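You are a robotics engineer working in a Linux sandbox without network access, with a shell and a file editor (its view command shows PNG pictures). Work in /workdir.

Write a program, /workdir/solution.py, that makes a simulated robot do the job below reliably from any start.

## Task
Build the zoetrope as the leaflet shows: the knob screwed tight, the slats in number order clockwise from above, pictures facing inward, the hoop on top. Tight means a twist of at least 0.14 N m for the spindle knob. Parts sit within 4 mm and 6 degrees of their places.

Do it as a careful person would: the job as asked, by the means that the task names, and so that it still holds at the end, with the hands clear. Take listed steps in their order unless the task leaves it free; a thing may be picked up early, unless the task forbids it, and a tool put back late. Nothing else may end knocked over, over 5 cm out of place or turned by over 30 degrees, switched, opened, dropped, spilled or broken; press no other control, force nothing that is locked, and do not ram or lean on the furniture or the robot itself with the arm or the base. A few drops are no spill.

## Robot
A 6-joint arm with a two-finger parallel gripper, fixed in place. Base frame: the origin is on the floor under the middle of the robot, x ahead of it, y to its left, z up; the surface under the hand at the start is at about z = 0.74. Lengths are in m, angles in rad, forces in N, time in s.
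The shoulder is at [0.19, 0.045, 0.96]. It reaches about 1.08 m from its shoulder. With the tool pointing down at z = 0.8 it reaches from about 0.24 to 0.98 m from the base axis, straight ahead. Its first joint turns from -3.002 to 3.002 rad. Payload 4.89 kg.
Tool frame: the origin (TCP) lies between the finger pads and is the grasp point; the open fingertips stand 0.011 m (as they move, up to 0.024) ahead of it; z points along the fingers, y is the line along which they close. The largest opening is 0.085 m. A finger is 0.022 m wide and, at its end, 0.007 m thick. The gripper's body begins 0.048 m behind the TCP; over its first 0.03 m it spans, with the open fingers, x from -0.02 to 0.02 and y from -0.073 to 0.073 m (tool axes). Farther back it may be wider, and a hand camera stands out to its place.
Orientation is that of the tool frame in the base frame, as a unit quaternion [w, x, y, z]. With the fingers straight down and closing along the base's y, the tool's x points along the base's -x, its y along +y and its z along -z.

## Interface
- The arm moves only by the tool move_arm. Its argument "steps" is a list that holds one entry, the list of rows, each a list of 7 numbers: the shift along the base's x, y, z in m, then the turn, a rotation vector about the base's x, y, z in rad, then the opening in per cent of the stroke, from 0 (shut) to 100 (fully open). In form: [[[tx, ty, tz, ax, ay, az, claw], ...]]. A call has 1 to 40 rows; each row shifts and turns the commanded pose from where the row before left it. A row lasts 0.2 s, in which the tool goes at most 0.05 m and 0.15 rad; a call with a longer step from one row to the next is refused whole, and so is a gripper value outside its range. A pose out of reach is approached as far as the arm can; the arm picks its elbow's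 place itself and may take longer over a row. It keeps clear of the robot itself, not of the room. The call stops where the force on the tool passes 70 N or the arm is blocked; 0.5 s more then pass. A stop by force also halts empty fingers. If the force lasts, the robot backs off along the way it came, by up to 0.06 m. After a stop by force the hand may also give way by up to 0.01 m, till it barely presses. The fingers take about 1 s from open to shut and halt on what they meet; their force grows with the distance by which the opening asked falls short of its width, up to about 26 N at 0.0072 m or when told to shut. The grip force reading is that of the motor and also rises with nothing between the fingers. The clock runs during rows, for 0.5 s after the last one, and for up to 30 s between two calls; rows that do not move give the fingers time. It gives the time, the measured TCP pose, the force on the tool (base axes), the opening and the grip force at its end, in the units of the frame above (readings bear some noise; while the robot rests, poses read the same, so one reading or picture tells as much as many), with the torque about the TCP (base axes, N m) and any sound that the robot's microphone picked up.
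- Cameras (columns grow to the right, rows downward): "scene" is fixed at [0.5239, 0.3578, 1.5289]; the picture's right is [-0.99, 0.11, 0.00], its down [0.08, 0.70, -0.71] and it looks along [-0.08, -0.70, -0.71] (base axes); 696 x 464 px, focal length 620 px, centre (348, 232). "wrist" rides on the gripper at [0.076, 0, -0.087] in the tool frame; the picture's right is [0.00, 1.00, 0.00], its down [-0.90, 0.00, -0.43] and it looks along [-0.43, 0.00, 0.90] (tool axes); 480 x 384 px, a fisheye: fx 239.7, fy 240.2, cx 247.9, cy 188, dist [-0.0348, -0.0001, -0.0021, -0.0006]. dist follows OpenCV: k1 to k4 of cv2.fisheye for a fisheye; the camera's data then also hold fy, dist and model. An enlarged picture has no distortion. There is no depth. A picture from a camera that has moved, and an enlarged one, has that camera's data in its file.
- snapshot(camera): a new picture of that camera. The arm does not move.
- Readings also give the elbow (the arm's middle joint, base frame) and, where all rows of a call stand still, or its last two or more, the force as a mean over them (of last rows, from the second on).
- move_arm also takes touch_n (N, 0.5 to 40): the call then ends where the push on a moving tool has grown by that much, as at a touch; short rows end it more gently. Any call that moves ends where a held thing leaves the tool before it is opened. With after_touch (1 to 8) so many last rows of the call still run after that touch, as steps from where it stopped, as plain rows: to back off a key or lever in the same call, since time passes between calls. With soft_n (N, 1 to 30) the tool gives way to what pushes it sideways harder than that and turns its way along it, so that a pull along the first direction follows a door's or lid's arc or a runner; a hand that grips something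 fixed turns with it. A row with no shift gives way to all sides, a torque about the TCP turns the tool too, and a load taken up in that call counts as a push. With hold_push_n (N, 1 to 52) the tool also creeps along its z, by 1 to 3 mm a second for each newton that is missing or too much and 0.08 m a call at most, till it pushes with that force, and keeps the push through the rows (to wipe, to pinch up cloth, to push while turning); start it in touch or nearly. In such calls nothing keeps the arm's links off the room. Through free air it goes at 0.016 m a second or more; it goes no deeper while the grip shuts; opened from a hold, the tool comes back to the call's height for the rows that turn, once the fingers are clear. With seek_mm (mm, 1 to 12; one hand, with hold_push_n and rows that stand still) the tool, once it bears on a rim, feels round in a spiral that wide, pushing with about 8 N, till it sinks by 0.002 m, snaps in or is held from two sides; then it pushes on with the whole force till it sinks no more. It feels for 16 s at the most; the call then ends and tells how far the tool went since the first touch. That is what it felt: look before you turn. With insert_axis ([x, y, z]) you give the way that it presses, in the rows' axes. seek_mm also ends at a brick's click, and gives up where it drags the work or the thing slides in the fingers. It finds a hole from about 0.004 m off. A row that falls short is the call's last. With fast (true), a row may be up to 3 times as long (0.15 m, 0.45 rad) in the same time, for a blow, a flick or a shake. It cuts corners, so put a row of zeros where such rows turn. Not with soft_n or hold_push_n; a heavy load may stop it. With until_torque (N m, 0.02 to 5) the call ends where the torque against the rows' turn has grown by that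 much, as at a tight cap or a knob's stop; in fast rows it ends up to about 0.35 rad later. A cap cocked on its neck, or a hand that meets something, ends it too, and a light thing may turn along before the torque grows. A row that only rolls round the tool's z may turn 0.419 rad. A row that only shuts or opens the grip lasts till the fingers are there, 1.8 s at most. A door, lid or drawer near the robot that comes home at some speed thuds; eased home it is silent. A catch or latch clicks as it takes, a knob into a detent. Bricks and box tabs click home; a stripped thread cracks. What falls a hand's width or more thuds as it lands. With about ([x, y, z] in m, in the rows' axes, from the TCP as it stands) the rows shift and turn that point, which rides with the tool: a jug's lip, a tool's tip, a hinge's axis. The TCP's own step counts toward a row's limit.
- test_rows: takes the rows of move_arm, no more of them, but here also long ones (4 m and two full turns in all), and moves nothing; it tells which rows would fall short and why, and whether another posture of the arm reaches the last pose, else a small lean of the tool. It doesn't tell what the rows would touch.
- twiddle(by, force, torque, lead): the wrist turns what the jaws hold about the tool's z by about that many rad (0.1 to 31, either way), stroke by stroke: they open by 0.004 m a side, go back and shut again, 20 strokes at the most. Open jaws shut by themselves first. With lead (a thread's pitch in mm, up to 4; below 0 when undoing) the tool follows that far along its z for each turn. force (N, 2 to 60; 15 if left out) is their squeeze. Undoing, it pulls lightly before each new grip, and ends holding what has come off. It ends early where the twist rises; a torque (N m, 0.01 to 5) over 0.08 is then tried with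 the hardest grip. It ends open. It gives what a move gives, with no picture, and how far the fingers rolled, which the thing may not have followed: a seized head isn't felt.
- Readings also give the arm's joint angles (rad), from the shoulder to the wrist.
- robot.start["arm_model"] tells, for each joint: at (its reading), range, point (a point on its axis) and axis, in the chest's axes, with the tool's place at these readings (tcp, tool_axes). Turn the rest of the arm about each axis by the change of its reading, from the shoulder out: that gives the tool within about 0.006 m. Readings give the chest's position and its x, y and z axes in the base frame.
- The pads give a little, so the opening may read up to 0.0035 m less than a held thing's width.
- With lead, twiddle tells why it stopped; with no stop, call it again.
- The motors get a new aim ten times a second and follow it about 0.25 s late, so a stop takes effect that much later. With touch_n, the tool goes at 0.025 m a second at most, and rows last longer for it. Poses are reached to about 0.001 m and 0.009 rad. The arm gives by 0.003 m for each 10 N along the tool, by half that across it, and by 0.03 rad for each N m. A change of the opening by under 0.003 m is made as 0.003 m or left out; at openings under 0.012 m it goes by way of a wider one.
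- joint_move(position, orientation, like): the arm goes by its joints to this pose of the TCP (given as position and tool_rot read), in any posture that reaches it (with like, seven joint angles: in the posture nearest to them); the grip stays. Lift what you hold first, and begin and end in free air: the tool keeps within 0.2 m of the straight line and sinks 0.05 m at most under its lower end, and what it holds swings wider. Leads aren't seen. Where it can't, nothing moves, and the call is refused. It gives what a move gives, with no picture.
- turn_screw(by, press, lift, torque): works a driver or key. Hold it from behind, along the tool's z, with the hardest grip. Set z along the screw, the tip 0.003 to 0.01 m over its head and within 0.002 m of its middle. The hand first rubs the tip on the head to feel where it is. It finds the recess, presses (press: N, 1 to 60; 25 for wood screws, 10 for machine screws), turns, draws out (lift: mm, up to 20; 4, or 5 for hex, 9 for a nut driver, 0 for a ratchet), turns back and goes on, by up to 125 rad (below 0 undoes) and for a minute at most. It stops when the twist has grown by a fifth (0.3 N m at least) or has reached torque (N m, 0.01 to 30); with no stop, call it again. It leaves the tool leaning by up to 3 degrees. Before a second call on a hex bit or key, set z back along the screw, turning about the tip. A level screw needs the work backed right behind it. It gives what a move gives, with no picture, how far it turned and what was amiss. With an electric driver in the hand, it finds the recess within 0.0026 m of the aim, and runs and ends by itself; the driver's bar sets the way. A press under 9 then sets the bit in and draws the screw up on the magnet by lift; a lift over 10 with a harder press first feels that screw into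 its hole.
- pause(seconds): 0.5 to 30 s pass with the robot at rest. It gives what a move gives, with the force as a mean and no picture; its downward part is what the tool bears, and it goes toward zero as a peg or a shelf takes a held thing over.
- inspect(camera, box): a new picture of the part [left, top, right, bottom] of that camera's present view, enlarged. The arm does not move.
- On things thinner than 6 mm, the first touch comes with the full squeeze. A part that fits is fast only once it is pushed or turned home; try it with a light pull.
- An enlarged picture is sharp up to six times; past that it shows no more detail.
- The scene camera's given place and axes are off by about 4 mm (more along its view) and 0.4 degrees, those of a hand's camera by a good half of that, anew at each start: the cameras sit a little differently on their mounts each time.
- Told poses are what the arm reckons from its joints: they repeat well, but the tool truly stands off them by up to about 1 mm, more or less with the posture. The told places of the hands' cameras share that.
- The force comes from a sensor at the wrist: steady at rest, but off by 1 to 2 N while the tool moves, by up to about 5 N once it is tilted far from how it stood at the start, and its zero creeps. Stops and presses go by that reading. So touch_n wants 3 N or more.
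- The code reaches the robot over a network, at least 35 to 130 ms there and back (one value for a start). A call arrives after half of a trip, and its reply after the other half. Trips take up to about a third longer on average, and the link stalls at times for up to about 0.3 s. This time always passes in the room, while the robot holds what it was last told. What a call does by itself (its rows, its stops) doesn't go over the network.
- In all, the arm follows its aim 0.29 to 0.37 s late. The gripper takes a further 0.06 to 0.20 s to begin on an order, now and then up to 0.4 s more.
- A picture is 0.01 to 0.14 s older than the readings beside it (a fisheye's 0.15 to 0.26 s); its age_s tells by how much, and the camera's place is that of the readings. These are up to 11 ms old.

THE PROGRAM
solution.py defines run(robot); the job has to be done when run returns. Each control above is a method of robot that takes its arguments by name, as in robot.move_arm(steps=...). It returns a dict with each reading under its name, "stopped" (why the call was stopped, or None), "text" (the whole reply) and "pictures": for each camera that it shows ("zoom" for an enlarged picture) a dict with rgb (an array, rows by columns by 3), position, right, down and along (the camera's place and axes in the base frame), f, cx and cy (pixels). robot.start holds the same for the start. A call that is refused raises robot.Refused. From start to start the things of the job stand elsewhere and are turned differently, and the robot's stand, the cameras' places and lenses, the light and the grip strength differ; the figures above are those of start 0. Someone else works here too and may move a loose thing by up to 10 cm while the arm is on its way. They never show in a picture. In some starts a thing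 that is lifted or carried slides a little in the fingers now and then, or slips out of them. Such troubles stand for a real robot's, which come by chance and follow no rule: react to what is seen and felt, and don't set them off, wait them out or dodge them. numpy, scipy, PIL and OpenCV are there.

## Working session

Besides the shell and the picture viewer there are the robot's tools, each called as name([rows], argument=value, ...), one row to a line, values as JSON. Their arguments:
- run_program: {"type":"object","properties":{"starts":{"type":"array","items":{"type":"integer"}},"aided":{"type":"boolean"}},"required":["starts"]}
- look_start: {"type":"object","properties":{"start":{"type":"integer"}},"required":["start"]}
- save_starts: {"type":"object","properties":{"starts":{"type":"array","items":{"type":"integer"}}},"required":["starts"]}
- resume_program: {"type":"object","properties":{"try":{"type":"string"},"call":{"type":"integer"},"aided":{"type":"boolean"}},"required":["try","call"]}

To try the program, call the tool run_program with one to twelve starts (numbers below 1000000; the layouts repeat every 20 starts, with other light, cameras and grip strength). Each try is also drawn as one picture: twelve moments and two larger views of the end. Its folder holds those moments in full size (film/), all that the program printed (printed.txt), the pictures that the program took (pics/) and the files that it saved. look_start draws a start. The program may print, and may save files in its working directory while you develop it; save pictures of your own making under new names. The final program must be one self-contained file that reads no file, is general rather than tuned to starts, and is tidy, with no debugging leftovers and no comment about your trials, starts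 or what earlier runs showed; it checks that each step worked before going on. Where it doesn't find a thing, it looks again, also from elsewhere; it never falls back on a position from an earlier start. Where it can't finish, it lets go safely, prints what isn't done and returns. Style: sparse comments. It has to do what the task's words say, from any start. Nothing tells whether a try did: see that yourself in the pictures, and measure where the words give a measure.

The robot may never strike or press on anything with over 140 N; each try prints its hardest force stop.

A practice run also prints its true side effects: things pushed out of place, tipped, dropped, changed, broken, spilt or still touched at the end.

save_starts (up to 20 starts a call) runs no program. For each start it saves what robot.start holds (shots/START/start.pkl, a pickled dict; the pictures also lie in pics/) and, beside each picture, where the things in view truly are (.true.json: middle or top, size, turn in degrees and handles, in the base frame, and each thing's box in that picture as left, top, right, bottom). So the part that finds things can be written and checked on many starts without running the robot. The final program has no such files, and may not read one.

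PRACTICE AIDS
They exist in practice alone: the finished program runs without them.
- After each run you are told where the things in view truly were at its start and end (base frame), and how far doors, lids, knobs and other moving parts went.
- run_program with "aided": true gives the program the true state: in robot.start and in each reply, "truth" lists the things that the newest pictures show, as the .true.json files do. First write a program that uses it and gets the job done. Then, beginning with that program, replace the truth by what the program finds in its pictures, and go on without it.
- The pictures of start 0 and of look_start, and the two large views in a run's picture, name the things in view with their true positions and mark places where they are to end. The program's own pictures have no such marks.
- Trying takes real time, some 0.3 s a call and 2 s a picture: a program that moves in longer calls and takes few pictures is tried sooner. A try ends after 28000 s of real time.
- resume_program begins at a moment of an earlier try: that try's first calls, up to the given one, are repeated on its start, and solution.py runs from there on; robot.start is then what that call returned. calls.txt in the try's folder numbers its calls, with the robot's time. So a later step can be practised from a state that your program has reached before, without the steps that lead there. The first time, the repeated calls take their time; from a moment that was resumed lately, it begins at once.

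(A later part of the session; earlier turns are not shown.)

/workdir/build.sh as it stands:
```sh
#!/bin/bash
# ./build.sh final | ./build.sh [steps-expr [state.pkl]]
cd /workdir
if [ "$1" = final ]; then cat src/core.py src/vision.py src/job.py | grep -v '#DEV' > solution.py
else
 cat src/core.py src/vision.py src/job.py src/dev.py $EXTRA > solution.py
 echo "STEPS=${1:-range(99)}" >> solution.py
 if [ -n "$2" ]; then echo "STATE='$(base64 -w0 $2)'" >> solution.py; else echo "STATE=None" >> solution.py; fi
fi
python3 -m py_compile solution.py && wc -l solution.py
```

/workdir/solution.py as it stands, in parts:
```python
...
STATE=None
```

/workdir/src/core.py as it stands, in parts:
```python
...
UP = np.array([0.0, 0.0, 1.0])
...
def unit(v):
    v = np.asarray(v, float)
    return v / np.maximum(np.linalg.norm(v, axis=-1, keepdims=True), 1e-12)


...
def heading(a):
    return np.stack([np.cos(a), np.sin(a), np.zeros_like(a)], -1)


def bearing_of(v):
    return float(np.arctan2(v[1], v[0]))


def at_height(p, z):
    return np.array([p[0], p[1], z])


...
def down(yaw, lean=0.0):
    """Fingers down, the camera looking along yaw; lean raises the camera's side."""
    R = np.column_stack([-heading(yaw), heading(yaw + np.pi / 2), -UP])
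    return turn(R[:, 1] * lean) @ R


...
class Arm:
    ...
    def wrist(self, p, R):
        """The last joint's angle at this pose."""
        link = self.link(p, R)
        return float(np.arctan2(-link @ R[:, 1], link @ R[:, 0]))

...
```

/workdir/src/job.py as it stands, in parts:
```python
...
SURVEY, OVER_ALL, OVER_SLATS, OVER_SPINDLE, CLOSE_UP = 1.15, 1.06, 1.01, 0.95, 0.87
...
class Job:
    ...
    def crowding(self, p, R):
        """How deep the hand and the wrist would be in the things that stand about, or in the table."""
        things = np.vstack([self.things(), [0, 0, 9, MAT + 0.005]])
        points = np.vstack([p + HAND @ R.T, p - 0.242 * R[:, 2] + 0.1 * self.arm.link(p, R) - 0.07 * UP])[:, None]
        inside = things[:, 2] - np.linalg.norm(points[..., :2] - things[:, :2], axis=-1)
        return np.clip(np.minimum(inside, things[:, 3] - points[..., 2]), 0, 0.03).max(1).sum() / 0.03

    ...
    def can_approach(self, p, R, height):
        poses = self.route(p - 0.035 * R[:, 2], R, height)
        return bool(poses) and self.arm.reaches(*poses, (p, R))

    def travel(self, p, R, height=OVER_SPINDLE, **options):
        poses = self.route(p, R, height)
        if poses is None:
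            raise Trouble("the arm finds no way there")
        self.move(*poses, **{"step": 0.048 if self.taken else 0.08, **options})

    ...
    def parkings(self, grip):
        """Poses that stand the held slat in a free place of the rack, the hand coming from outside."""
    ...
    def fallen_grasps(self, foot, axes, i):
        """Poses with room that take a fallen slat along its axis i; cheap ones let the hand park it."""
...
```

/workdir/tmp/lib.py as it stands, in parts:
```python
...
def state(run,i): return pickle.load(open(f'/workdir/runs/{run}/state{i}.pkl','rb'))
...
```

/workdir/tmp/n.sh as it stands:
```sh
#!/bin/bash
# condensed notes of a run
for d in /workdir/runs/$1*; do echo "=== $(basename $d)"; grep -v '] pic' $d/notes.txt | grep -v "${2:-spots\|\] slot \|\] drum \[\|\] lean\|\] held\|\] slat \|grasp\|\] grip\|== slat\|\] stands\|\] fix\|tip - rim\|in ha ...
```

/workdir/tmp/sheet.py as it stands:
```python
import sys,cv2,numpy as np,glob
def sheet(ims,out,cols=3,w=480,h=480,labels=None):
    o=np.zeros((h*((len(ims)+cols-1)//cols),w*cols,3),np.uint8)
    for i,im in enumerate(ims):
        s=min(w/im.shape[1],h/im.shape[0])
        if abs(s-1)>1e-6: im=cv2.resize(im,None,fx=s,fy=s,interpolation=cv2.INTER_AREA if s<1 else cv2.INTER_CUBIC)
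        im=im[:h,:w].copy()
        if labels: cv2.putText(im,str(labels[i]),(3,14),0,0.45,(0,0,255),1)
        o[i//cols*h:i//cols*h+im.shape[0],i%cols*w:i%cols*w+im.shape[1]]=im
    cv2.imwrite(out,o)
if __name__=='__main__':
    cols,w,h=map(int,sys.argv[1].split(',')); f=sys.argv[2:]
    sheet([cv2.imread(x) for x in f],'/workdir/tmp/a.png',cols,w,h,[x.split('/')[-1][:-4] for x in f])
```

View /workdir/runs/039_start109/film.png

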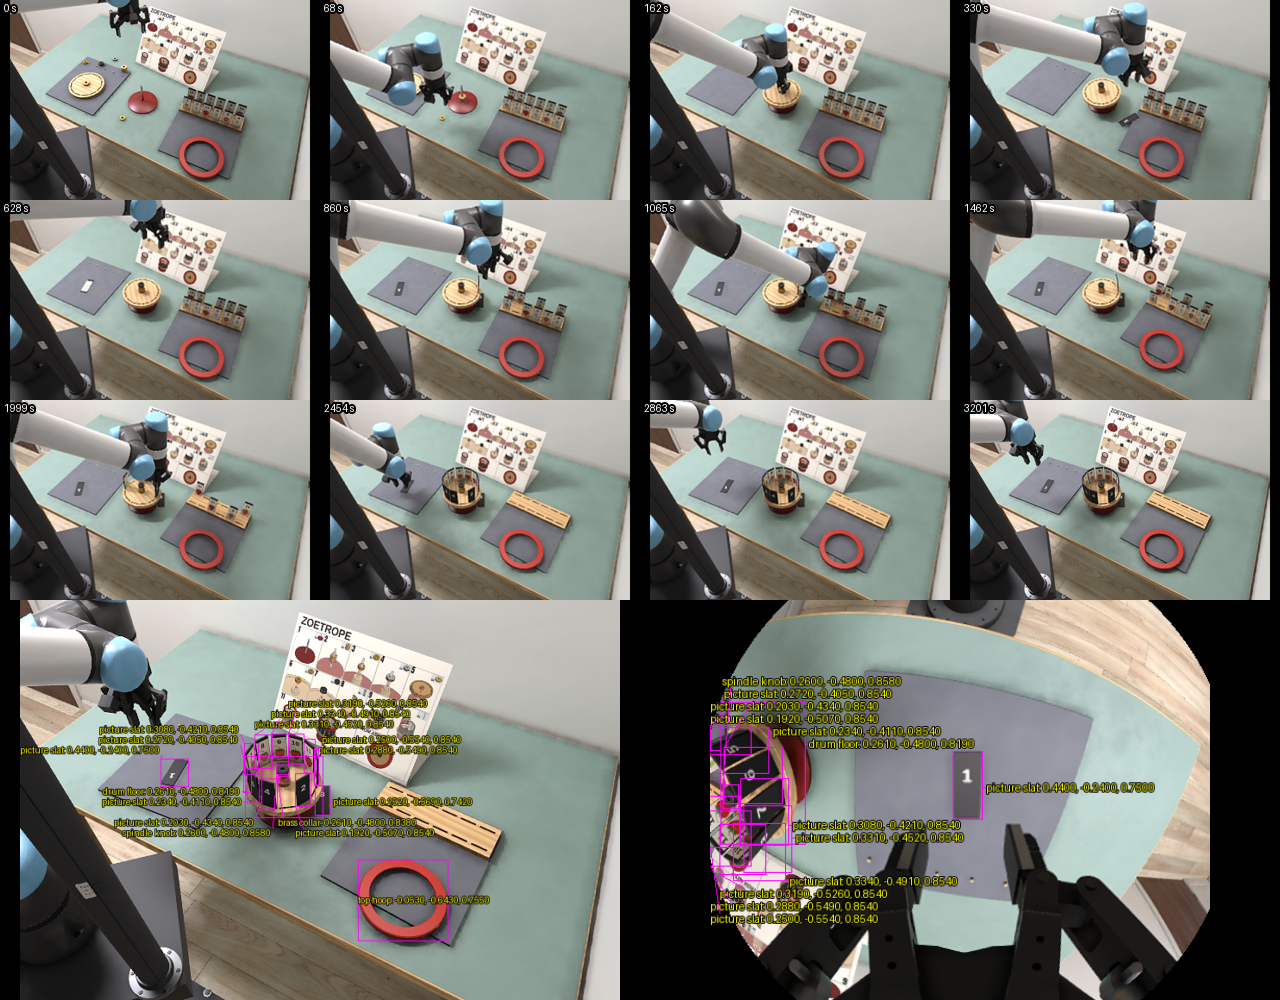

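```bash
cd /workdir; tmp/n.sh 039_start109 'spots\|\] slot' | sed -n '/^258,/,/^376,/p' | head -50; echo; tmp/n.sh 039_start109 'spots\|\] slot' | sed -n '/^685,/,/^860,/p' | head -60
```

```text
258,55 loose [ 0.1249 -0.5662 0.7475] [ 0.076 -0.994 -0.08 ] 0.55
260,55 pose 2.07 lean 0.35 crowd 0.0 [ 0.115 -0.536 0.767]
264,55 grip 0.0343 [-0.6 -1.2 -1.2] [-0.7 0.1 2.2]
268,55 pose -0.97 lean 0.43 crowd 0.0 [ 0.413 -0.224 0.773]
279,57 loose [ 0.4389 -0.2371 0.7494] [-0.015 -1. -0.003] 0.8
281,57 pose 2.04 lean 0.03 crowd 0.0 [ 0.404 -0.217 0.771]
285,57 grip 0.034 [-0.4 0.1 -0.2] [0.4 1.1 2.6]
288,57 pose -0.96 lean 0.03 crowd 0.0 [ 0.403 -0.218 0.772]
290,57 STOPPED move_arm stopped in row 5: the held thing left the tool; the commanded pose is now th
290,57 TROUBLE stopped in row 5: the held thing left the tool; the commanded pose is now the measure
292,57 == slat 1 381
295,58 count [0 0 0 0 0 0 0 0 0 0 0 0] 0.0
301,60 loose [ 0.4194 -0.1891 0.7996] [-0.147 -0.021 -0.989] 0.09
310,63 loose [ 0.4184 -0.1437 0.7497] [0.022 1. 0.014] 0.73
312,63 pose 2.08 lean 0.13 crowd 0.0 [ 0.416 -0.106 0.772]
316,63 grip 0.034 [ 0.1 -0.2 -0.1] [-0.6 0.5 2.7]
319,63 pose -0.97 lean 0.13 crowd 0.0 [ 0.406 -0.22 0.773]
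330,65 loose [ 0.4389 -0.2383 0.7496] [ 0.04 0.999 -0.002] 0.85
332,65 pose 2.04 lean 0.03 crowd 0.0 [ 0.404 -0.218 0.771]
336,65 grip 0.034 [ 0.8 -0. -0.2] [0.2 1. 2.4]
339,65 pose -0.96 lean 0.03 crowd 0.0 [ 0.404 -0.219 0.772]
350,67 loose [ 0.4389 -0.2396 0.7494] [ 0.044 0.999 -0.002] 0.88
352,67 pose 2.04 lean 0.03 crowd 0.0 [ 0.404 -0.219 0.771]
356,67 grip 0.034 [ 0.4 0.6 -0.2] [0.2 0.9 2.6]
359,67 pose -0.96 lean 0.02 crowd 0.0 [ 0.404 -0.218 0.772]
370,69 loose [ 0.4391 -0.2391 0.7492] [0.048 0.999 0.001] 0.87
372,69 pose 2.03 lean 0.03 crowd 0.0 [ 0.405 -0.218 0.772]
376,69 grip 0.0 [1.6 0.1 3.2] [1.1 2.3 8.8]

685,110 loose [ 0.2498 -0.5626 0.7458] [-0.232 -0.973 0.021] 0.4
687,110 pose 0.79 lean 0.3 crowd 0.25 [ 0.254 -0.578 0.777]
690,110 drag [-0.5 -0.9 -1.5] [-0.3 0.8 0.7] [ 0.53 -0.85 0. ]
691,110 dragged [ 26.1 -40.6 -8.6] [-1.6 7.7 0.9]
692,110 ASTRAY [-0.5 1.2 -7.6] {}
699,112 loose [ 0.2575 -0.5784 0.7747] [-0.323 -0.674 -0.665] 0.18
711,116 loose [ 0.2499 -0.5632 0.7454] [-0.245 -0.969 0.015] 0.44
713,116 pose 0.84 lean 0.3 crowd 0.27 [ 0.253 -0.579 0.777]
716,116 drag [ 0.1 0.9 -5.4] [0. 0.5 0.4] [ 0.52 -0.85 0. ]
717,116 dragged [ 25.8 -41.6 -11.6] [-2.4 3.7 7.1]
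718,116 ASTRAY [-0.2 0.3 -8.1] {}
725,118 loose [ 0.2486 -0.5775 0.7569] [-0.989 0.11 -0.099] 0.08
737,122 loose [ 0.25 -0.5642 0.7453] [-0.231 -0.973 0.017] 0.45
739,122 pose 0.93 lean 0.3 crowd 0.3 [ 0.253 -0.58 0.776]
742,122 drag [-0.4 -0.7 -5.4] [-0.1 0.5 0. ] [ 0.49 -0.87 0. ]
743,122 dragged [ 22.9 -43.8 -11. ] [-2.4 4.7 7.4]
744,122 ASTRAY [-1.1 -0.8 -7.7] {}
751,124 loose [ 0.2441 -0.577 0.7544] [-0.983 -0.076 0.167] 0.06
763,128 loose [ 0.2502 -0.5656 0.7456] [-0.219 -0.975 0.02 ] 0.45
765,128 pose 1.02 lean 0.3 crowd 0.33 [ 0.253 -0.581 0.777]
768,128 ASTRAY [-1.7 -1.4 -0.3] {'touch_n': 4}
768,128 drag [-1.7 -1.4 -5.3] [-0.7 0.5 0.3] [ 0.46 -0.89 0. ]
769,128 dragged [ 20.6 -44.8 -11.5] [-3.4 3.4 6.8]
770,128 ASTRAY [ 0.1 0.3 -7.9] {}
777,130 loose [ 0.2545 -0.6077 0.7865] [ 0.059 -0.387 -0.92 ] 0.06
789,134 loose [ 0.2507 -0.5679 0.7416] [-0.015 -1. 0.006] 0.66
791,134 pose 1.43 lean 0.3 crowd 0.46 [ 0.252 -0.584 0.773]
794,134 drag [-1.4 -1.6 -4.3] [-0.2 0.7 0.8] [ 0.42 -0.91 0. ]
795,134 dragged [ 19.2 -45. -7.7] [-2.3 4.6 7.2]
796,134 ASTRAY [ 0.4 1. -4.4] {}
797,134 TROUBLE it cannot be stood up
798,134 == slat 3 1073
801,135 count [0 0 0 0 1 0 0 0 0 0 0 0] -0.087
807,137 loose [ 0.2806 -0.616 0.7846] [-0.124 0.38 -0.917] 0.08
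816,140 loose [ 0.2513 -0.5689 0.7413] [-0.008 -1. 0.015] 0.68
818,140 pose 1.2 lean 0.0 crowd 0.39 [ 0.257 -0.577 0.774]
821,140 drag [-0.2 -0.3 28.2] [0.3 0.1 0.9] [ 0.58 -0.81 0. ]
822,140 ASTRAY [ 0.4 0.3 -19. ] {'hold_push_n': 5, 'insert_axis': [0, 0, -1]}
822,140 dragged [ 29.4 -40.6 9.2] [-0.3 0.6 0.1]
829,142 loose [ 0.2539 -0.5819 0.7689] [ 0.013 -0.805 -0.594] 0.21
838,145 loose [ 0.2511 -0.5687 0.7415] [-0.012 -1. 0.012] 0.65
840,145 pose 1.23 lean 0.0 crowd 0.4 [ 0.257 -0.577 0.774]
843,145 drag [-0.3 0.2 47.4] [ 0. 0.7 -0.1] [ 0.58 -0.81 0. ]
844,145 ASTRAY [ -0.6 -0.1 -24. ] {'hold_push_n': 5, 'insert_axis': [0, 0, -1]}
844,145 dragged [ 28.2 -40.5 23.4] [ 0.1 0.6 -0.1]
851,147 loose [ 0.2638 -0.5824 0.7631] [-0.128 -0.661 -0.739] 0.16
860,150 loose [ 0.2511 -0.5689 0.7416] [-0.003 -1. 0.011] 0.69
```

```bash
cd /workdir; tmp/n.sh 039_start112 'spots\|\] slot' | sed -n '/== slat 6/,/== slat 7/p' | head -70; tmp/n.sh 039_start103 'spots\|\] slot' | sed -n '/== slat 3/,/== slat 4/p' | head -40
```

```text
354,58 == slat 6 388
357,59 slat 6 [ 0.1907 -0.8724 0.748 ] 1.0 0.91 [ 1. -0.2]
364,59 grip 0.0041 [-0.4 -0.4 -0.8] [-0.3 0.5 0.6]
366,59 lean 0 0
367,59 STOPPED move_arm stopped in row 11: the held thing left the tool; the commanded pose is now t
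367,59 TROUBLE stopped in row 11: the held thing left the tool; the commanded pose is now the measur
369,59 == slat 6 406
372,60 count [1 1 1 1 1 0 0 0 0 0 0 0] -0.014
375,61 slat 6 [ 0.1903 -0.8724 0.748 ] 0.0 0.13 [-0.4 -0. ]
381,63 loose [ 0.2439 -0.6319 0.7417] [ 0.024 -1. -0.001] 0.54
383,63 pose 2.24 lean 0.53 crowd 0.0 [ 0.251 -0.621 0.765]
387,63 grip 0.034 [-0.6 0.4 0.5] [-0.8 -0.6 1.5]
388,63 STOPPED move_arm stopped in row 3: the held thing left the tool; the commanded pose is now th
396,65 loose [ 0.2431 -0.6293 0.743 ] [ 0.045 -0.999 -0.017] 0.55
398,65 pose 0.04 lean 0.6 crowd 0.0 [ 0.228 -0.637 0.771]
401,65 drag [-0.5 -1.7 -1.4] [-0.4 -1.1 0.4] [-0.88 0.48 0. ]
402,65 ASTRAY [-1.2 -0.5 -1.7] {'hold_push_n': 5, 'insert_axis': [0, 0, -1]}
402,65 dragged [-45.5 21.8 -3.1] [-0.4 -0.8 -0.7]
409,67 loose [ 0.22 -0.6097 0.7424] [ 0.054 -0.999 -0.009] 0.62
411,67 pose 2.29 lean 0.52 crowd 0.0 [ 0.218 -0.611 0.766]
415,67 grip 0.034 [-0.5 1.1 0.2] [-1. -0.8 1.3]
419,67 pose -0.98 lean 0.53 crowd 0.0 [ 0.464 -0.331 0.774]
430,69 loose [ 0.4628 -0.3303 0.75 ] [-0.012 -1. 0.012] 0.73
448,69 pose -0.6 lean -0.57 crowd 0.0 [ 0.439 -0.307 0.773]
454,69 grip 0.034 [0.5 0.2 0.3] [-0.1 1.4 4.1]
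463,69 pose 0.7 lean 1.0 crowd 0.16 [ 0.072 -0.887 0.826]
467,70 gripped [-0.5 0.3 0.8 2.9 0.5 4.5] 0.83
467,70 place 0 [-1.8 0.2 0.4] 0.002 1.0
472,70 insert [ 0.35 0.02 14.66] [0.18 0.86 1.18] [-1.5 2.1 2.6]
490,70 grip 0.0041 [-1. 0.8 -0.4] [ 1.2 -0.6 1.1]
492,70 lean 0.2 3
493,70 STOPPED move_arm stopped in row 17: the held thing left the tool; the commanded pose is now t
493,70 TROUBLE stopped in row 17: the held thing left the tool; the commanded pose is now the measur
495,70 == slat 6 533
498,71 count [1 1 1 1 1 0 0 0 0 0 0 0] -0.022
504,73 loose [ 0.2626 -0.6102 0.784 ] [-0.236 -0.469 0.851] 0.07
513,76 loose [ 0.2024 -0.5463 0.7421] [ 0.003 -1. 0.014] 0.78
533,76 pose -0.51 lean -0.47 crowd 0.0 [ 0.179 -0.526 0.765]
539,76 grip 0.034 [0.9 0.7 0.4] [-0.5 1.2 3.7]
551,76 pose 0.75 lean 1.1 crowd 0.17 [ 0.07 -0.886 0.823]
557,77 gripped [ 0.2 -0.1 0.3 6.7 3.1 18.2] 0.86
557,77 place 0 [-0.6 0.5 0.3] -0.0 1.0
561,77 insert [ 0.19 0.1 14.94] [0.48 0.23 1.44] [-2.1 2.3 3.2]
579,77 grip 0.0041 [-0.4 0.9 0. ] [0.3 0. 1. ]
581,77 lean 0.2 3
582,77 STOPPED move_arm stopped in row 17: the held thing left the tool; the commanded pose is now t
582,77 TROUBLE stopped in row 17: the held thing left the tool; the commanded pose is now the measur
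584,77 == slat 6 601
587,78 count [1 1 1 1 1 0 0 0 0 0 0 0] 0.0
593,80 loose [ 0.2537 -0.6308 0.7864] [0.002 0.008 1. ] 0.76
600,80 grip 0.0041 [0.4 0.6 0. ] [ 0.4 -0.3 0.8]
602,80 lean 0 0
605,81 held [ 0.13 0.13 -0.23 -3.08 -8.99] 1.0
605,81 drum [ 0.44 -0.27 0.09] -0.01
608,81 insert [ 0.21 0.21 15.55] [0.07 0.21 0.05] [ 0.1 -0.3 0.5]
612,82 stands [ 0.43 2.45 -2.27] 0.79
612,82 == slat 7 634
316,66 == slat 3 408
319,67 slat 3 [ 0.1867 -0.8548 0.748 ] 1.0 0.91 [-0.1 -0.2]
326,67 grip 0.004 [-0.9 0.2 -0.3] [-0.2 0.1 0.9]
328,67 STOPPED move_arm stopped in row 3: the held thing left the tool; the commanded pose is now th
328,67 TROUBLE stopped in row 3: the held thing left the tool; the commanded pose is now the measure
330,67 == slat 3 423
333,68 count [0 0 0 1 1 0 0 0 0 0 0 0] -0.015
336,69 slat 3 [ 0.1864 -0.8549 0.748 ] 0.95 0.91 [0.1 0.2]
343,69 grip 0.004 [-0.4 -0.2 -0.1] [-0. 0.8 0.7]
345,69 lean 0 0
348,70 held [ -0.87 0.19 0.64 -1.88 -10.92] 1.0
348,70 drum [-0.32 0.4 -0.35] -0.002
355,70 insert [ 0.05 -0.57 14.8 ] [ 0.54 -0.07 1.3 ] [0.1 0.5 0.6]
359,71 stands [ 0.08 -0.18 -3.35] 0.88
359,71 == slat 4 456
```

```bash
cd /workdir; tmp/n.sh 039_start109 'spots\|\] slot' | sed -n '/== the full round/,$p' | head -50; ls runs/039_start109/*.pkl | tr '\n' ' '; grep -c . runs/039_start109/calls.txt; cat tmp/lib.py
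```

```text
1499,270 == the full round of slats 2114
1502,271 count [1 1 1 1 1 0 1 0 1 1 1 1] -0.01
1508,273 loose [ 0.4326 -0.2008 0.749 ] [-0.015 -1. -0.018] 0.68
1712,273 pose 2.06 lean 0.13 crowd 0.0 [ 0.396 -0.191 0.772]
1716,273 grip 0.0343 [0.2 1. 0.1] [-1. 1.3 2.2]
1719,273 pose -0.97 lean 0.14 crowd 0.0 [ 0.405 -0.22 0.773]
1730,275 loose [ 0.4389 -0.2397 0.7494] [-0.015 -1. 0.004] 0.86
1927,275 pose 2.03 lean 0.03 crowd 0.0 [ 0.404 -0.219 0.771]
1931,275 grip 0.034 [-0.2 0.5 -0.3] [-1. 0.4 1.8]
1934,275 pose -0.96 lean 0.02 crowd 0.0 [ 0.403 -0.218 0.772]
1945,277 loose [ 0.4384 -0.2391 0.7488] [-0.014 -1. 0.007] 0.7
2142,277 pose 2.04 lean 0.03 crowd 0.0 [ 0.403 -0.219 0.771]
2146,277 grip 0.034 [ 0. 0.1 -0.3] [-0.8 1.4 2. ]
2149,277 pose -0.96 lean 0.03 crowd 0.0 [ 0.404 -0.218 0.772]
2160,279 loose [ 0.4384 -0.2382 0.7497] [-0.008 -1. -0.004] 0.88
2357,279 pose 2.04 lean 0.03 crowd 0.0 [ 0.403 -0.218 0.771]
2361,279 grip 0.034 [ 0.2 0.7 -0.2] [-0.8 1.3 1.9]
2364,279 pose -0.96 lean 0.03 crowd 0.0 [ 0.403 -0.219 0.772]
2375,281 loose [ 0.4385 -0.2397 0.7494] [-0.018 -1. -0.002] 0.87
2572,281 pose 2.04 lean 0.03 crowd 0.0 [ 0.404 -0.219 0.771]
2576,281 grip 0.034 [ 0.2 0.3 -0.1] [-0.7 1.1 1.8]
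2579,281 pose -0.96 lean 0.03 crowd 0.0 [ 0.404 -0.218 0.772]
2584,281 TROUBLE it cannot be stood up
2585,281 == the full round of slats 2309
2588,282 count [1 1 1 1 1 0 1 0 1 1 1 1] 0.0
2594,284 loose [ 0.4385 -0.2396 0.7497] [-0.017 -1. 0.002] 0.84
2791,284 pose 2.04 lean 0.03 crowd 0.0 [ 0.404 -0.219 0.771]
2795,284 grip 0.034 [ 0. -0.3 -0. ] [-1.1 1.1 2.1]
2798,284 pose -0.96 lean 0.03 crowd 0.0 [ 0.404 -0.219 0.772]
2809,286 loose [ 0.4388 -0.2388 0.7497] [-0.017 -1. 0.001] 0.87
3006,286 pose 2.04 lean 0.03 crowd 0.0 [ 0.404 -0.219 0.771]
3010,286 grip 0.034 [-0. 0.6 -0.2] [-0.7 1.3 2. ]
3013,286 pose -0.96 lean 0.03 crowd 0.0 [ 0.403 -0.218 0.772]
3024,288 loose [ 0.439 -0.2394 0.7495] [-0.017 -1. -0.001] 0.88
3221,288 pose 2.04 lean 0.03 crowd 0.0 [ 0.404 -0.219 0.771]
3225,288 grip 0.034 [ 0.4 0.5 -0.1] [-0.8 1.4 2.4]
3228,288 pose -0.96 lean 0.03 crowd 0.0 [ 0.404 -0.219 0.772]
3239,290 loose [ 0.4382 -0.2394 0.7491] [-0.011 -1. 0.001] 0.7
3436,290 pose 2.04 lean 0.03 crowd 0.0 [ 0.404 -0.219 0.771]
3440,290 grip 0.034 [ 0.7 -0.4 -0.2] [-1. 0.9 2.5]
3443,290 pose -0.96 lean 0.03 crowd 0.0 [ 0.404 -0.219 0.772]
3454,292 loose [ 0.4383 -0.2382 0.7492] [-0.02 -1. -0.001] 0.84
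3651,292 pose 2.04 lean 0.03 crowd 0.0 [ 0.403 -0.218 0.771]
3655,292 grip 0.034 [-0.8 0.8 -0.1] [-0.6 1. 2.3]
3658,292 pose -0.96 lean 0.03 crowd 0.0 [ 0.402 -0.218 0.772]
3663,292 TROUBLE it cannot be stood up
3664,292 == the full round of slats 2507
3667,293 count [1 1 1 1 1 0 1 0 1 1 1 1] 0.0
3673,295 loose [ 0.4382 -0.2391 0.7498] [-0.015 -1. -0.003] 0.88
3870,295 pose 2.04 lean 0.03 crowd 0.0 [ 0.403 -0.219 0.771]
runs/039_start109/state0.pkl runs/039_start109/state1.pkl runs/039_start109/state10.pkl runs/039_start109/state11.pkl runs/039_start109/state12.pkl runs/039_start109/state13.pkl runs/039_start109/state14.pkl runs/039_start109/state15.pkl runs/039_start109/state16.pkl runs/039_start109/state17.pkl runs/039_start109/state18.pkl runs/039_start109/state19.pkl runs/039_start109/state2.pkl runs/039_start109/state20.pkl runs/039_start109/state3.pkl runs/039_start109/state4.pkl runs/039_start109/state5.pkl runs/039_start109/state6.pkl runs/039_start109/state7.pkl runs/039_start109/state8.pkl runs/039_start109/state9.pkl 7360
import sys,pickle,glob,time,json
sys.path.insert(0,'/workdir/tmp')
from sheet import sheet
import os
note=print
for f in ('core','vision','job'):
    if os.path.exists(f'/workdir/src/{f}.py'): exec(compile(open(f'/workdir/src/{f}.py').read(),f'/workdir/src/{f}.py','exec'))
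np.set_printoptions(suppress=True,linewidth=170,precision=4)
def logs(pat='011'):
    for f in sorted(glob.glob(f'/workdir/runs/{pat}_start*/log.pkl')):
        yield int(f.split('start')[1].split('/')[0]),pickle.load(open(f,'rb'))
def draw(v,*outs,crop=None,scale=1):
    im=np.clip(v.image[...,::-1],0,255).astype(np.uint8).copy()
    if scale!=1: im=cv2.resize(im,None,fx=scale,fy=scale,interpolation=cv2.INTER_CUBIC)
    for o,col in zip(outs,[(0,0,255),(255,0,0),(0,255,0),(255,0,255)]*9):
        for p in (v.pixel(o[0][o[2]])+.5)*scale-.5: cv2.circle(im,tuple(int(round(q*16)) for q in np.clip(p,-999,9999)),20,col,-1,shift=4)
    if crop is not None:
        c=((v.pixel(crop[0]))*scale).astype(int); h=int(crop[1]*scale); im=cv2.copyMakeBorder(im,h,h,h,h,0)[max(c[1],0):c[1]+2*h,max(c[0],0):c[0]+2*h]
    return im
import PIL.Image
def pics(run):
    return sorted(glob.glob(f'/workdir/runs/{run}/pics/*.png'))
def pic(run,n):
    f=[f for f in pics(run) if not os.path.basename(f).startswith('000')][n-1]; j=json.load(open(f[:-4]+'.json')); j['rgb']=np.array(PIL.Image.open(f).convert('RGB')); return j
def state(run,i): return pickle.load(open(f'/workdir/runs/{run}/state{i}.pkl','rb'))
import re
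def shot(run,n):
    """picture n as the program saw it, with tcp p and R"""
    j=pic(run,n); txt=open(f'/workdir/runs/{run}/notes.txt').read(); m=re.search(rf' p{n}\] pic (\[.*?\])',txt)
    if m: j['p']=np.array(eval(m.group(1))); j['R']=camera_axes(j)@CAMERA_AXES.T; j['position']=j['p']+j['R']@CAMERA_AT
    return j
```

```bash
cd /workdir; sed -n '1731,1740p' runs/039_start109/calls.txt | cut -c1-420; ls runs/039_start109 | head -30
```

```text
1731 2161.3 s test_rows
1732 2161.4 s test_rows
1733 2161.5 s test_rows
1734 2161.5 s test_rows
1735 2161.6 s test_rows
1736 2161.7 s test_rows
1737 2161.8 s test_rows
1738 2161.8 s test_rows
1739 2161.9 s test_rows
1740 2162.0 s test_rows
calls.txt
film
film.png
notes.txt
pics
printed.txt
solution.py
state0.pkl
state1.pkl
state10.pkl
state11.pkl
state12.pkl
state13.pkl
state14.pkl
state15.pkl
state16.pkl
state17.pkl
state18.pkl
state19.pkl
state2.pkl
state20.pkl
state3.pkl
state4.pkl
state5.pkl
state6.pkl
state7.pkl
state8.pkl
state9.pkl
```

```bash
cd /workdir/tmp; cat > t1.py <<'EOF'
from lib import *
import types
d=state('039_start109',20)
class R_:
    start=dict(position=[0.44,-0.2,0.95],tool_rot=[0,0,1,0],gripper_width=.045,contact_force=[0,0,0]); start['joint angles']=[0]*7
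    class Refused(Exception): pass
job=Job(R_())
d['spots']=[]; job.__dict__.update(d)
print(job.rack, job.places, job.standing, job.spare, len(job.tall), job.tall[:,:2].mean(0), job.hoop)
centre=np.array([0.4385,-0.2396,0.75]); z=np.array([0.86,-0.5,0]); z=-unit(z)
axes=np.column_stack([np.cross(-UP,z),-UP,z]); foot=centre-0.045*z
seen=[]
def ca(p,R,h):
    seen.append((p,R)); return False
job.can_approach=ca
for c,p,R in job.fallen_grasps(foot,axes,0):
    print(round(c,2),np.round(p,3),'lean',round(np.arcsin(R[2,0]),2),'wrist',round(job.arm.wrist(p,R),2),len(seen))
    for q,S in seen: print('      ',np.round(q,3),np.round(S[:,2],2),'x',np.round(S[:,0],2),'wr',round(job.arm.wrist(q,S),2),'crowd',round(job.crowding(q,S),2))
    seen.clear()
EOF
python3 t1.py | cut -c1-150 | head -70
```

```text
(array([ 0.1121, -0.7955,  0.748 ]), np.float64(2.2781328814398267)) {} {np.int64(1), np.int64(3), np.int64(4), np.int64(5), np.int64(6), np.int64(7),
2.1 [ 0.417 -0.227  0.773] lean -0.63 wrist 2.92 0
2.07 [ 0.414 -0.226  0.773] lean -0.53 wrist 2.9 0
2.05 [ 0.412 -0.224  0.773] lean -0.43 wrist 2.88 0
2.03 [ 0.41  -0.223  0.773] lean -0.33 wrist 2.85 0
2.01 [ 0.408 -0.222  0.773] lean -0.23 wrist 2.83 0
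2.0 [ 0.406 -0.221  0.772] lean -0.13 wrist 2.8 0
2.0 [ 0.404 -0.219  0.771] lean -0.03 wrist 2.78 0
2.0 [ 0.421 -0.229  0.771] lean 0.07 wrist 2.77 0
2.01 [ 0.419 -0.228  0.772] lean 0.17 wrist 2.75 0
2.02 [ 0.416 -0.227  0.773] lean 0.27 wrist 2.73 0
2.03 [ 0.414 -0.225  0.773] lean 0.37 wrist 2.71 0
2.05 [ 0.412 -0.224  0.773] lean 0.47 wrist 2.69 10
       [-0.006 -0.83   0.824] [ 0.58 -0.68 -0.45] x [-0.29  0.34 -0.89] wr -0.86 crowd 0.6
       [ 0.028 -0.801  0.824] [ 0.58 -0.68 -0.45] x [-0.29  0.34 -0.89] wr -0.82 crowd 0.6
       [ 0.062 -0.772  0.824] [ 0.58 -0.68 -0.45] x [-0.29  0.34 -0.89] wr -0.79 crowd 0.6
       [ 0.096 -0.742  0.824] [ 0.58 -0.68 -0.45] x [-0.29  0.34 -0.89] wr -0.74 crowd 0.6
       [ 0.13  -0.713  0.824] [ 0.58 -0.68 -0.45] x [-0.29  0.34 -0.89] wr -0.7 crowd 0.6
       [ 0.165 -0.684  0.824] [ 0.58 -0.68 -0.45] x [-0.29  0.34 -0.89] wr -0.65 crowd 0.6
       [ 0.059 -0.907  0.824] [-0.58  0.68 -0.45] x [ 0.29 -0.34 -0.89] wr 2.78 crowd 0.6
       [ 0.094 -0.878  0.824] [-0.58  0.68 -0.45] x [ 0.29 -0.34 -0.89] wr 2.8 crowd 0.6
       [ 0.128 -0.849  0.824] [-0.58  0.68 -0.45] x [ 0.29 -0.34 -0.89] wr 2.82 crowd 0.6
       [ 0.162 -0.819  0.824] [-0.58  0.68 -0.45] x [ 0.29 -0.34 -0.89] wr 2.84 crowd 0.75
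2.08 [ 0.41  -0.223  0.773] lean 0.57 wrist 2.67 10
       [-0.006 -0.83   0.826] [ 0.55 -0.64 -0.54] x [-0.35  0.41 -0.84] wr -0.92 crowd 0.0
       [ 0.028 -0.801  0.826] [ 0.55 -0.64 -0.54] x [-0.35  0.41 -0.84] wr -0.89 crowd 0.0
       [ 0.062 -0.772  0.826] [ 0.55 -0.64 -0.54] x [-0.35  0.41 -0.84] wr -0.85 crowd 0.0
       [ 0.096 -0.742  0.826] [ 0.55 -0.64 -0.54] x [-0.35  0.41 -0.84] wr -0.81 crowd 0.0
       [ 0.131 -0.713  0.826] [ 0.55 -0.64 -0.54] x [-0.35  0.41 -0.84] wr -0.76 crowd 0.0
       [ 0.165 -0.684  0.826] [ 0.55 -0.64 -0.54] x [-0.35  0.41 -0.84] wr -0.71 crowd 0.0
       [ 0.059 -0.907  0.826] [-0.55  0.64 -0.54] x [ 0.35 -0.41 -0.84] wr 2.71 crowd 0.0
       [ 0.094 -0.878  0.826] [-0.55  0.64 -0.54] x [ 0.35 -0.41 -0.84] wr 2.73 crowd 0.0
       [ 0.128 -0.848  0.826] [-0.55  0.64 -0.54] x [ 0.35 -0.41 -0.84] wr 2.76 crowd 0.0
       [ 0.162 -0.819  0.826] [-0.55  0.64 -0.54] x [ 0.35 -0.41 -0.84] wr 2.78 crowd 0.44
2.11 [ 0.408 -0.222  0.773] lean 0.67 wrist 2.65 10
       [-0.006 -0.831  0.829] [ 0.51 -0.6  -0.62] x [-0.4   0.47 -0.78] wr -0.96 crowd 0.0
       [ 0.028 -0.801  0.829] [ 0.51 -0.6  -0.62] x [-0.4   0.47 -0.78] wr -0.93 crowd 0.0
       [ 0.062 -0.772  0.829] [ 0.51 -0.6  -0.62] x [-0.4   0.47 -0.78] wr -0.89 crowd 0.0
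       [ 0.097 -0.743  0.829] [ 0.51 -0.6  -0.62] x [-0.4   0.47 -0.78] wr -0.85 crowd 0.0
       [ 0.131 -0.714  0.829] [ 0.51 -0.6  -0.62] x [-0.4   0.47 -0.78] wr -0.81 crowd 0.0
       [ 0.165 -0.684  0.829] [ 0.51 -0.6  -0.62] x [-0.4   0.47 -0.78] wr -0.76 crowd 0.0
       [ 0.059 -0.907  0.829] [-0.51  0.6  -0.62] x [ 0.4  -0.47 -0.78] wr 2.64 crowd 0.0
       [ 0.093 -0.877  0.829] [-0.51  0.6  -0.62] x [ 0.4  -0.47 -0.78] wr 2.67 crowd 0.0
       [ 0.127 -0.848  0.829] [-0.51  0.6  -0.62] x [ 0.4  -0.47 -0.78] wr 2.7 crowd 0.0
       [ 0.162 -0.819  0.829] [-0.51  0.6  -0.62] x [ 0.4  -0.47 -0.78] wr 2.73 crowd 0.86
2.14 [ 0.405 -0.22   0.772] lean 0.77 wrist 2.64 10
       [-0.005 -0.831  0.831] [ 0.47 -0.55 -0.7 ] x [-0.45  0.53 -0.72] wr -0.99 crowd 0.0
       [ 0.029 -0.802  0.831] [ 0.47 -0.55 -0.7 ] x [-0.45  0.53 -0.72] wr -0.96 crowd 0.0
       [ 0.063 -0.773  0.831] [ 0.47 -0.55 -0.7 ] x [-0.45  0.53 -0.72] wr -0.92 crowd 0.0
       [ 0.097 -0.743  0.831] [ 0.47 -0.55 -0.7 ] x [-0.45  0.53 -0.72] wr -0.88 crowd 0.0
       [ 0.131 -0.714  0.831] [ 0.47 -0.55 -0.7 ] x [-0.45  0.53 -0.72] wr -0.83 crowd 0.0
       [ 0.166 -0.685  0.831] [ 0.47 -0.55 -0.7 ] x [-0.45  0.53 -0.72] wr -0.79 crowd 0.0
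       [ 0.059 -0.906  0.831] [-0.47  0.55 -0.7 ] x [ 0.45 -0.53 -0.72] wr 2.59 crowd 0.0
       [ 0.093 -0.877  0.831] [-0.47  0.55 -0.7 ] x [ 0.45 -0.53 -0.72] wr 2.62 crowd 0.0
       [ 0.127 -0.848  0.831] [-0.47  0.55 -0.7 ] x [ 0.45 -0.53 -0.72] wr 2.65 crowd 0.0
       [ 0.161 -0.818  0.831] [-0.47  0.55 -0.7 ] x [ 0.45 -0.53 -0.72] wr 2.68 crowd 0.6
2.18 [ 0.403 -0.219  0.771] lean 0.87 wrist 2.63 10
       [-0.005 -0.832  0.834] [ 0.42 -0.49 -0.76] x [-0.5   0.58 -0.64] wr -1.0 crowd 0.0
       [ 0.029 -0.803  0.834] [ 0.42 -0.49 -0.76] x [-0.5   0.58 -0.64] wr -0.97 crowd 0.0
       [ 0.064 -0.773  0.834] [ 0.42 -0.49 -0.76] x [-0.5   0.58 -0.64] wr -0.94 crowd 0.0
       [ 0.098 -0.744  0.834] [ 0.42 -0.49 -0.76] x [-0.5   0.58 -0.64] wr -0.9 crowd 0.0
       [ 0.132 -0.715  0.834] [ 0.42 -0.49 -0.76] x [-0.5   0.58 -0.64] wr -0.85 crowd 0.0
       [ 0.166 -0.686  0.834] [ 0.42 -0.49 -0.76] x [-0.5   0.58 -0.64] wr -0.8 crowd 0.0
       [ 0.058 -0.905  0.834] [-0.42  0.49 -0.76] x [ 0.5  -0.58 -0.64] wr 2.53 crowd 0.0
       [ 0.092 -0.876  0.834] [-0.42  0.49 -0.76] x [ 0.5  -0.58 -0.64] wr 2.56 crowd 0.0
       [ 0.126 -0.847  0.834] [-0.42  0.49 -0.76] x [ 0.5  -0.58 -0.64] wr 2.6 crowd 0.0
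       [ 0.161 -0.818  0.834] [-0.42  0.49 -0.76] x [ 0.5  -0.58 -0.64] wr 2.63 crowd 0.19
2.22 [ 0.401 -0.218  0.77 ] lean 0.97 wrist 2.63 10
       [-0.004 -0.833  0.836] [ 0.37 -0.43 -0.83] x [-0.54  0.63 -0.56] wr -1.01 crowd 0.0
       [ 0.03  -0.803  0.836] [ 0.37 -0.43 -0.83] x [-0.54  0.63 -0.56] wr -0.98 crowd 0.0
```

```bash
cd /workdir; tmp/n.sh 039_start109 'spots\|\] slot' | grep 'slat [0-9]* \[\|rough' | tail -16; cat > src/x_t.py <<'EOF'
def run(robot):
    import base64
    job=Job(robot); d=pickle.loads(base64.b64decode(STATE)); d['spots']=[]; job.__dict__.update(d)
    centre=np.array([0.4385,-0.2396,0.75]); z=-unit(np.array([0.86,-0.5,0]))
    place=at_height(centre,.77); yaw=bearing_of(job.drum-place)-0.8
    job.travel(at_height(place-0.04*heading(yaw),.95),down(yaw),.95)
    print('joints',job.arm.joints)
    axes=np.column_stack([np.cross(-UP,z),-UP,z]); foot=centre-0.045*z
    log=[]
    real=robot.test_rows
    class R2:
        Refused=robot.Refused
        def test_rows(s,steps):
            try: o=real(steps=steps)
            except robot.Refused as e: print('   refused',len(steps[0]),e); raise
            print('   ',len(steps[0]),o['text'][:330]); return o
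    job.arm.robot=R2()
    for flip,slant in ((0,.6),(0,-.6),(np.pi,.6),(np.pi,-.6)):
        R=axes@down(flip+np.pi/2*0,slant)
    n=0
    for flip,slant in product((0,np.pi),(-2.2,-1,1,2.2)):
        R=axes@down(flip+np.pi/2,slant)
        if R[2,2]>-.4: continue
        p=foot+0.07*z+0.02*UP
        grip=((foot-p)@R,R.T@axes)
        ps=list(job.parkings(grip))
        print(flip,slant,'lean',np.arcsin(R[2,0]),'wrist',job.arm.wrist(p,R),len(ps))
        for _,q,S in ps[1:2]:
            print(' ',q,S[:,2],job.arm.wrist(q,S)); print(job.can_approach(q,S,OVER_SLATS))
EOF
EXTRA=src/x_t.py ./build.sh '[]' runs/039_start109/state20.pkl
```

```text
225,48 slat 1 [ 0.1329 -0.7611 0.748 ] 1.0 0.9 [-0.1 0.1]
243,50 slat 1 [ 0.1334 -0.7615 0.748 ] 0.0 0.22 [ 0.6 -0.3]
617,98 slat 2 [ 0.1224 -0.691 0.748 ] 1.0 0.88 [ 0.4 -0.1]
648,102 slat 3 [ 0.0732 -0.8282 0.748 ] 1.0 0.92 [ 0.1 -0.2]
667,104 slat 3 [ 0.0724 -0.8293 0.748 ] 0.0 0.15 [-0.1 -0.3]
1277,242 slat 4 [ 0.0052 -0.8274 0.748 ] 0.41 0.24 [ 3.5 -3.4]
1280,243 rough rack 0.79 [ 0.1079 -0.7917 0.748 ] 2.29
1283,244 slat 4 [ 0.0079 -0.8482 0.748 ] 1.0 0.91 [-0.1 0.2]
1307,247 slat 5 [ 0.077 -0.7893 0.748 ] 1.0 0.89 [0.4 0. ]
1333,250 slat 6 [ 0.1127 -0.8311 0.748 ] 1.0 0.92 [-0.2 -0.1]
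1356,253 slat 7 [ 0.1794 -0.7011 0.748 ] 0.95 0.83 [-0.1 0.1]
1379,256 slat 8 [ 0.1812 -0.7723 0.748 ] 1.0 0.86 [ 0. -0.1]
1405,259 slat 9 [ 0.0422 -0.8187 0.748 ] 1.0 0.88 [-0.3 -0.1]
1427,262 slat 10 [ 0.0438 -0.8896 0.748 ] 1.0 0.88 [0.3 0.3]
1451,265 slat 11 [ 0.111 -0.7603 0.748 ] 1.0 0.87 [ 0.1 -0.3]
1477,268 slat 12 [ 0.2155 -0.7432 0.748 ] 0.95 0.91 [0.2 0.2]
1891 solution.py
```

run_program(starts=[109], aided=true)

```text
start 109: the program ran to its end; ended at 3 s after 8 calls; force stops 0; side effects: none; picture: runs/040_start109/film.png
truly, at the start (base frame, m): wooden column middle [0.499, -0.441, 0.763], turned 103.0 degrees; brass collar middle [0.624, -0.247, 0.752], turned -70.0 degrees; ball bearing middle [0.614, -0.408, 0.744], turned -8.0 degrees; drum floor middle [0.439, -0.24, 0.762], turned 49.0 degrees; brass collar middle [0.196, -0.37, 0.744], turned 76.0 degrees; picture slat middle [0.134, -0.762, 0.793], turned -132.0 degrees; picture slat middle [0.122, -0.692, 0.793], turned -132.0 degrees; picture slat middle [0.074, -0.829, 0.793], turned -132.0 degrees; picture slat middle [0.003, -0.826, 0.793], turned -132.0 degrees; picture slat middle [0.063, -0.759, 0.793], turned -132.0 degrees; picture slat middle [0.104, -0.796, 0.793], turned -132.0 degrees; picture slat middle [0.152, -0.658, 0.793], turned -132.0 degrees; picture slat middle [0.163, -0.728, 0.793], turned -132.0 degrees; picture slat middle [0.033, -0.793, 0.793], turned -132.0 degrees; picture slat middle [0.044, -0.863, 0.793], turned -132.0 degrees; picture slat middle [0.092, -0.725, 0.793], turned -132.0 degrees
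truly, at the end (base frame, m): wooden column middle [0.499, -0.441, 0.763], turned 103.0 degrees; brass collar middle [0.624, -0.247, 0.752], turned -70.0 degrees; ball bearing middle [0.614, -0.408, 0.744], turned -8.0 degrees; drum floor middle [0.439, -0.24, 0.762], turned 49.0 degrees; brass collar middle [0.196, -0.37, 0.744], turned 76.0 degrees; picture slat middle [0.134, -0.762, 0.793], turned -132.0 degrees; picture slat middle [0.122, -0.692, 0.793], turned -132.0 degrees; picture slat middle [0.074, -0.829, 0.793], turned -132.0 degrees; picture slat middle [0.003, -0.826, 0.793], turned -132.0 degrees; picture slat middle [0.063, -0.759, 0.793], turned -132.0 degrees; picture slat middle [0.104, -0.796, 0.793], turned -132.0 degrees; picture slat middle [0.152, -0.658, 0.793], turned -132.0 degrees; picture slat middle [0.163, -0.728, 0.793], turned -132.0 degrees; picture slat middle [0.033, -0.793, 0.793], turned -132.0 degrees; picture slat middle [0.044, -0.863, 0.793], turned -132.0 degrees; picture slat middle [0.092, -0.725, 0.793], turned -132.0 degrees
joints [-0.796, 0.045, 0.0, 2.04, 2.084, 1.569, 2.218]
0 -2.2 lean -0.6292036732051036 wrist 2.924232714444193 0
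0 -1 lean 0.5707963267948967 wrist 2.6848755274766685 10
  [ 0.0299 -0.8032  0.818 ] [ 0.5468 -0.6396 -0.5403] -0.8823120566965064
    11 would fall short: row 7, 8, 9, 10, 11 (row 7: the arm would meet the robot's body; short by 0.049 m and 0.157 rad; another posture of the arm reaches the last pose)
    20 would fall short: row 10, 11, 12, 13, 14, 15, 16, 17, 18, 19, 20 (row 10: the arm would meet the robot's body; short by 0.069 m and 0.14 rad; another posture of the arm reaches the last pose)
    21 would fall short: row 17, 18, 19, 20, 21 (row 17: the arm would meet the robot's body; short by 0.004 m and 0.0 rad; another posture of the arm reaches the last pose)
False
3.141592653589793 1 lean -0.5707963267948967 wrist -0.45671712611312487 10
  [ 0.0299 -0.8032  0.818 ] [ 0.5468 -0.6396 -0.5403] 2.259280596893287
    11 would fall short: row 7, 8, 9, 10, 11 (row 7: the arm would meet the robot's body; short by 0.05 m and 0.105 rad; another posture of the arm reaches the last pose)
    20 would fall short: row 10, 11, 12, 13, 14, 15, 16, 17, 18, 19, 20 (row 10: the arm would meet the robot's body; short by 0.068 m and 0.122 rad; another posture of the arm reaches the last pose)
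    21 would fall short: row 17, 18, 19, 20, 21 (row 17: the arm would meet the robot's body; short by 0.004 m and 0.0 rad; another posture of the arm reaches the last pose)
False
3.141592653589793 2.2 lean 0.6292036732051036 wrist -0.21735993914560028 0
```

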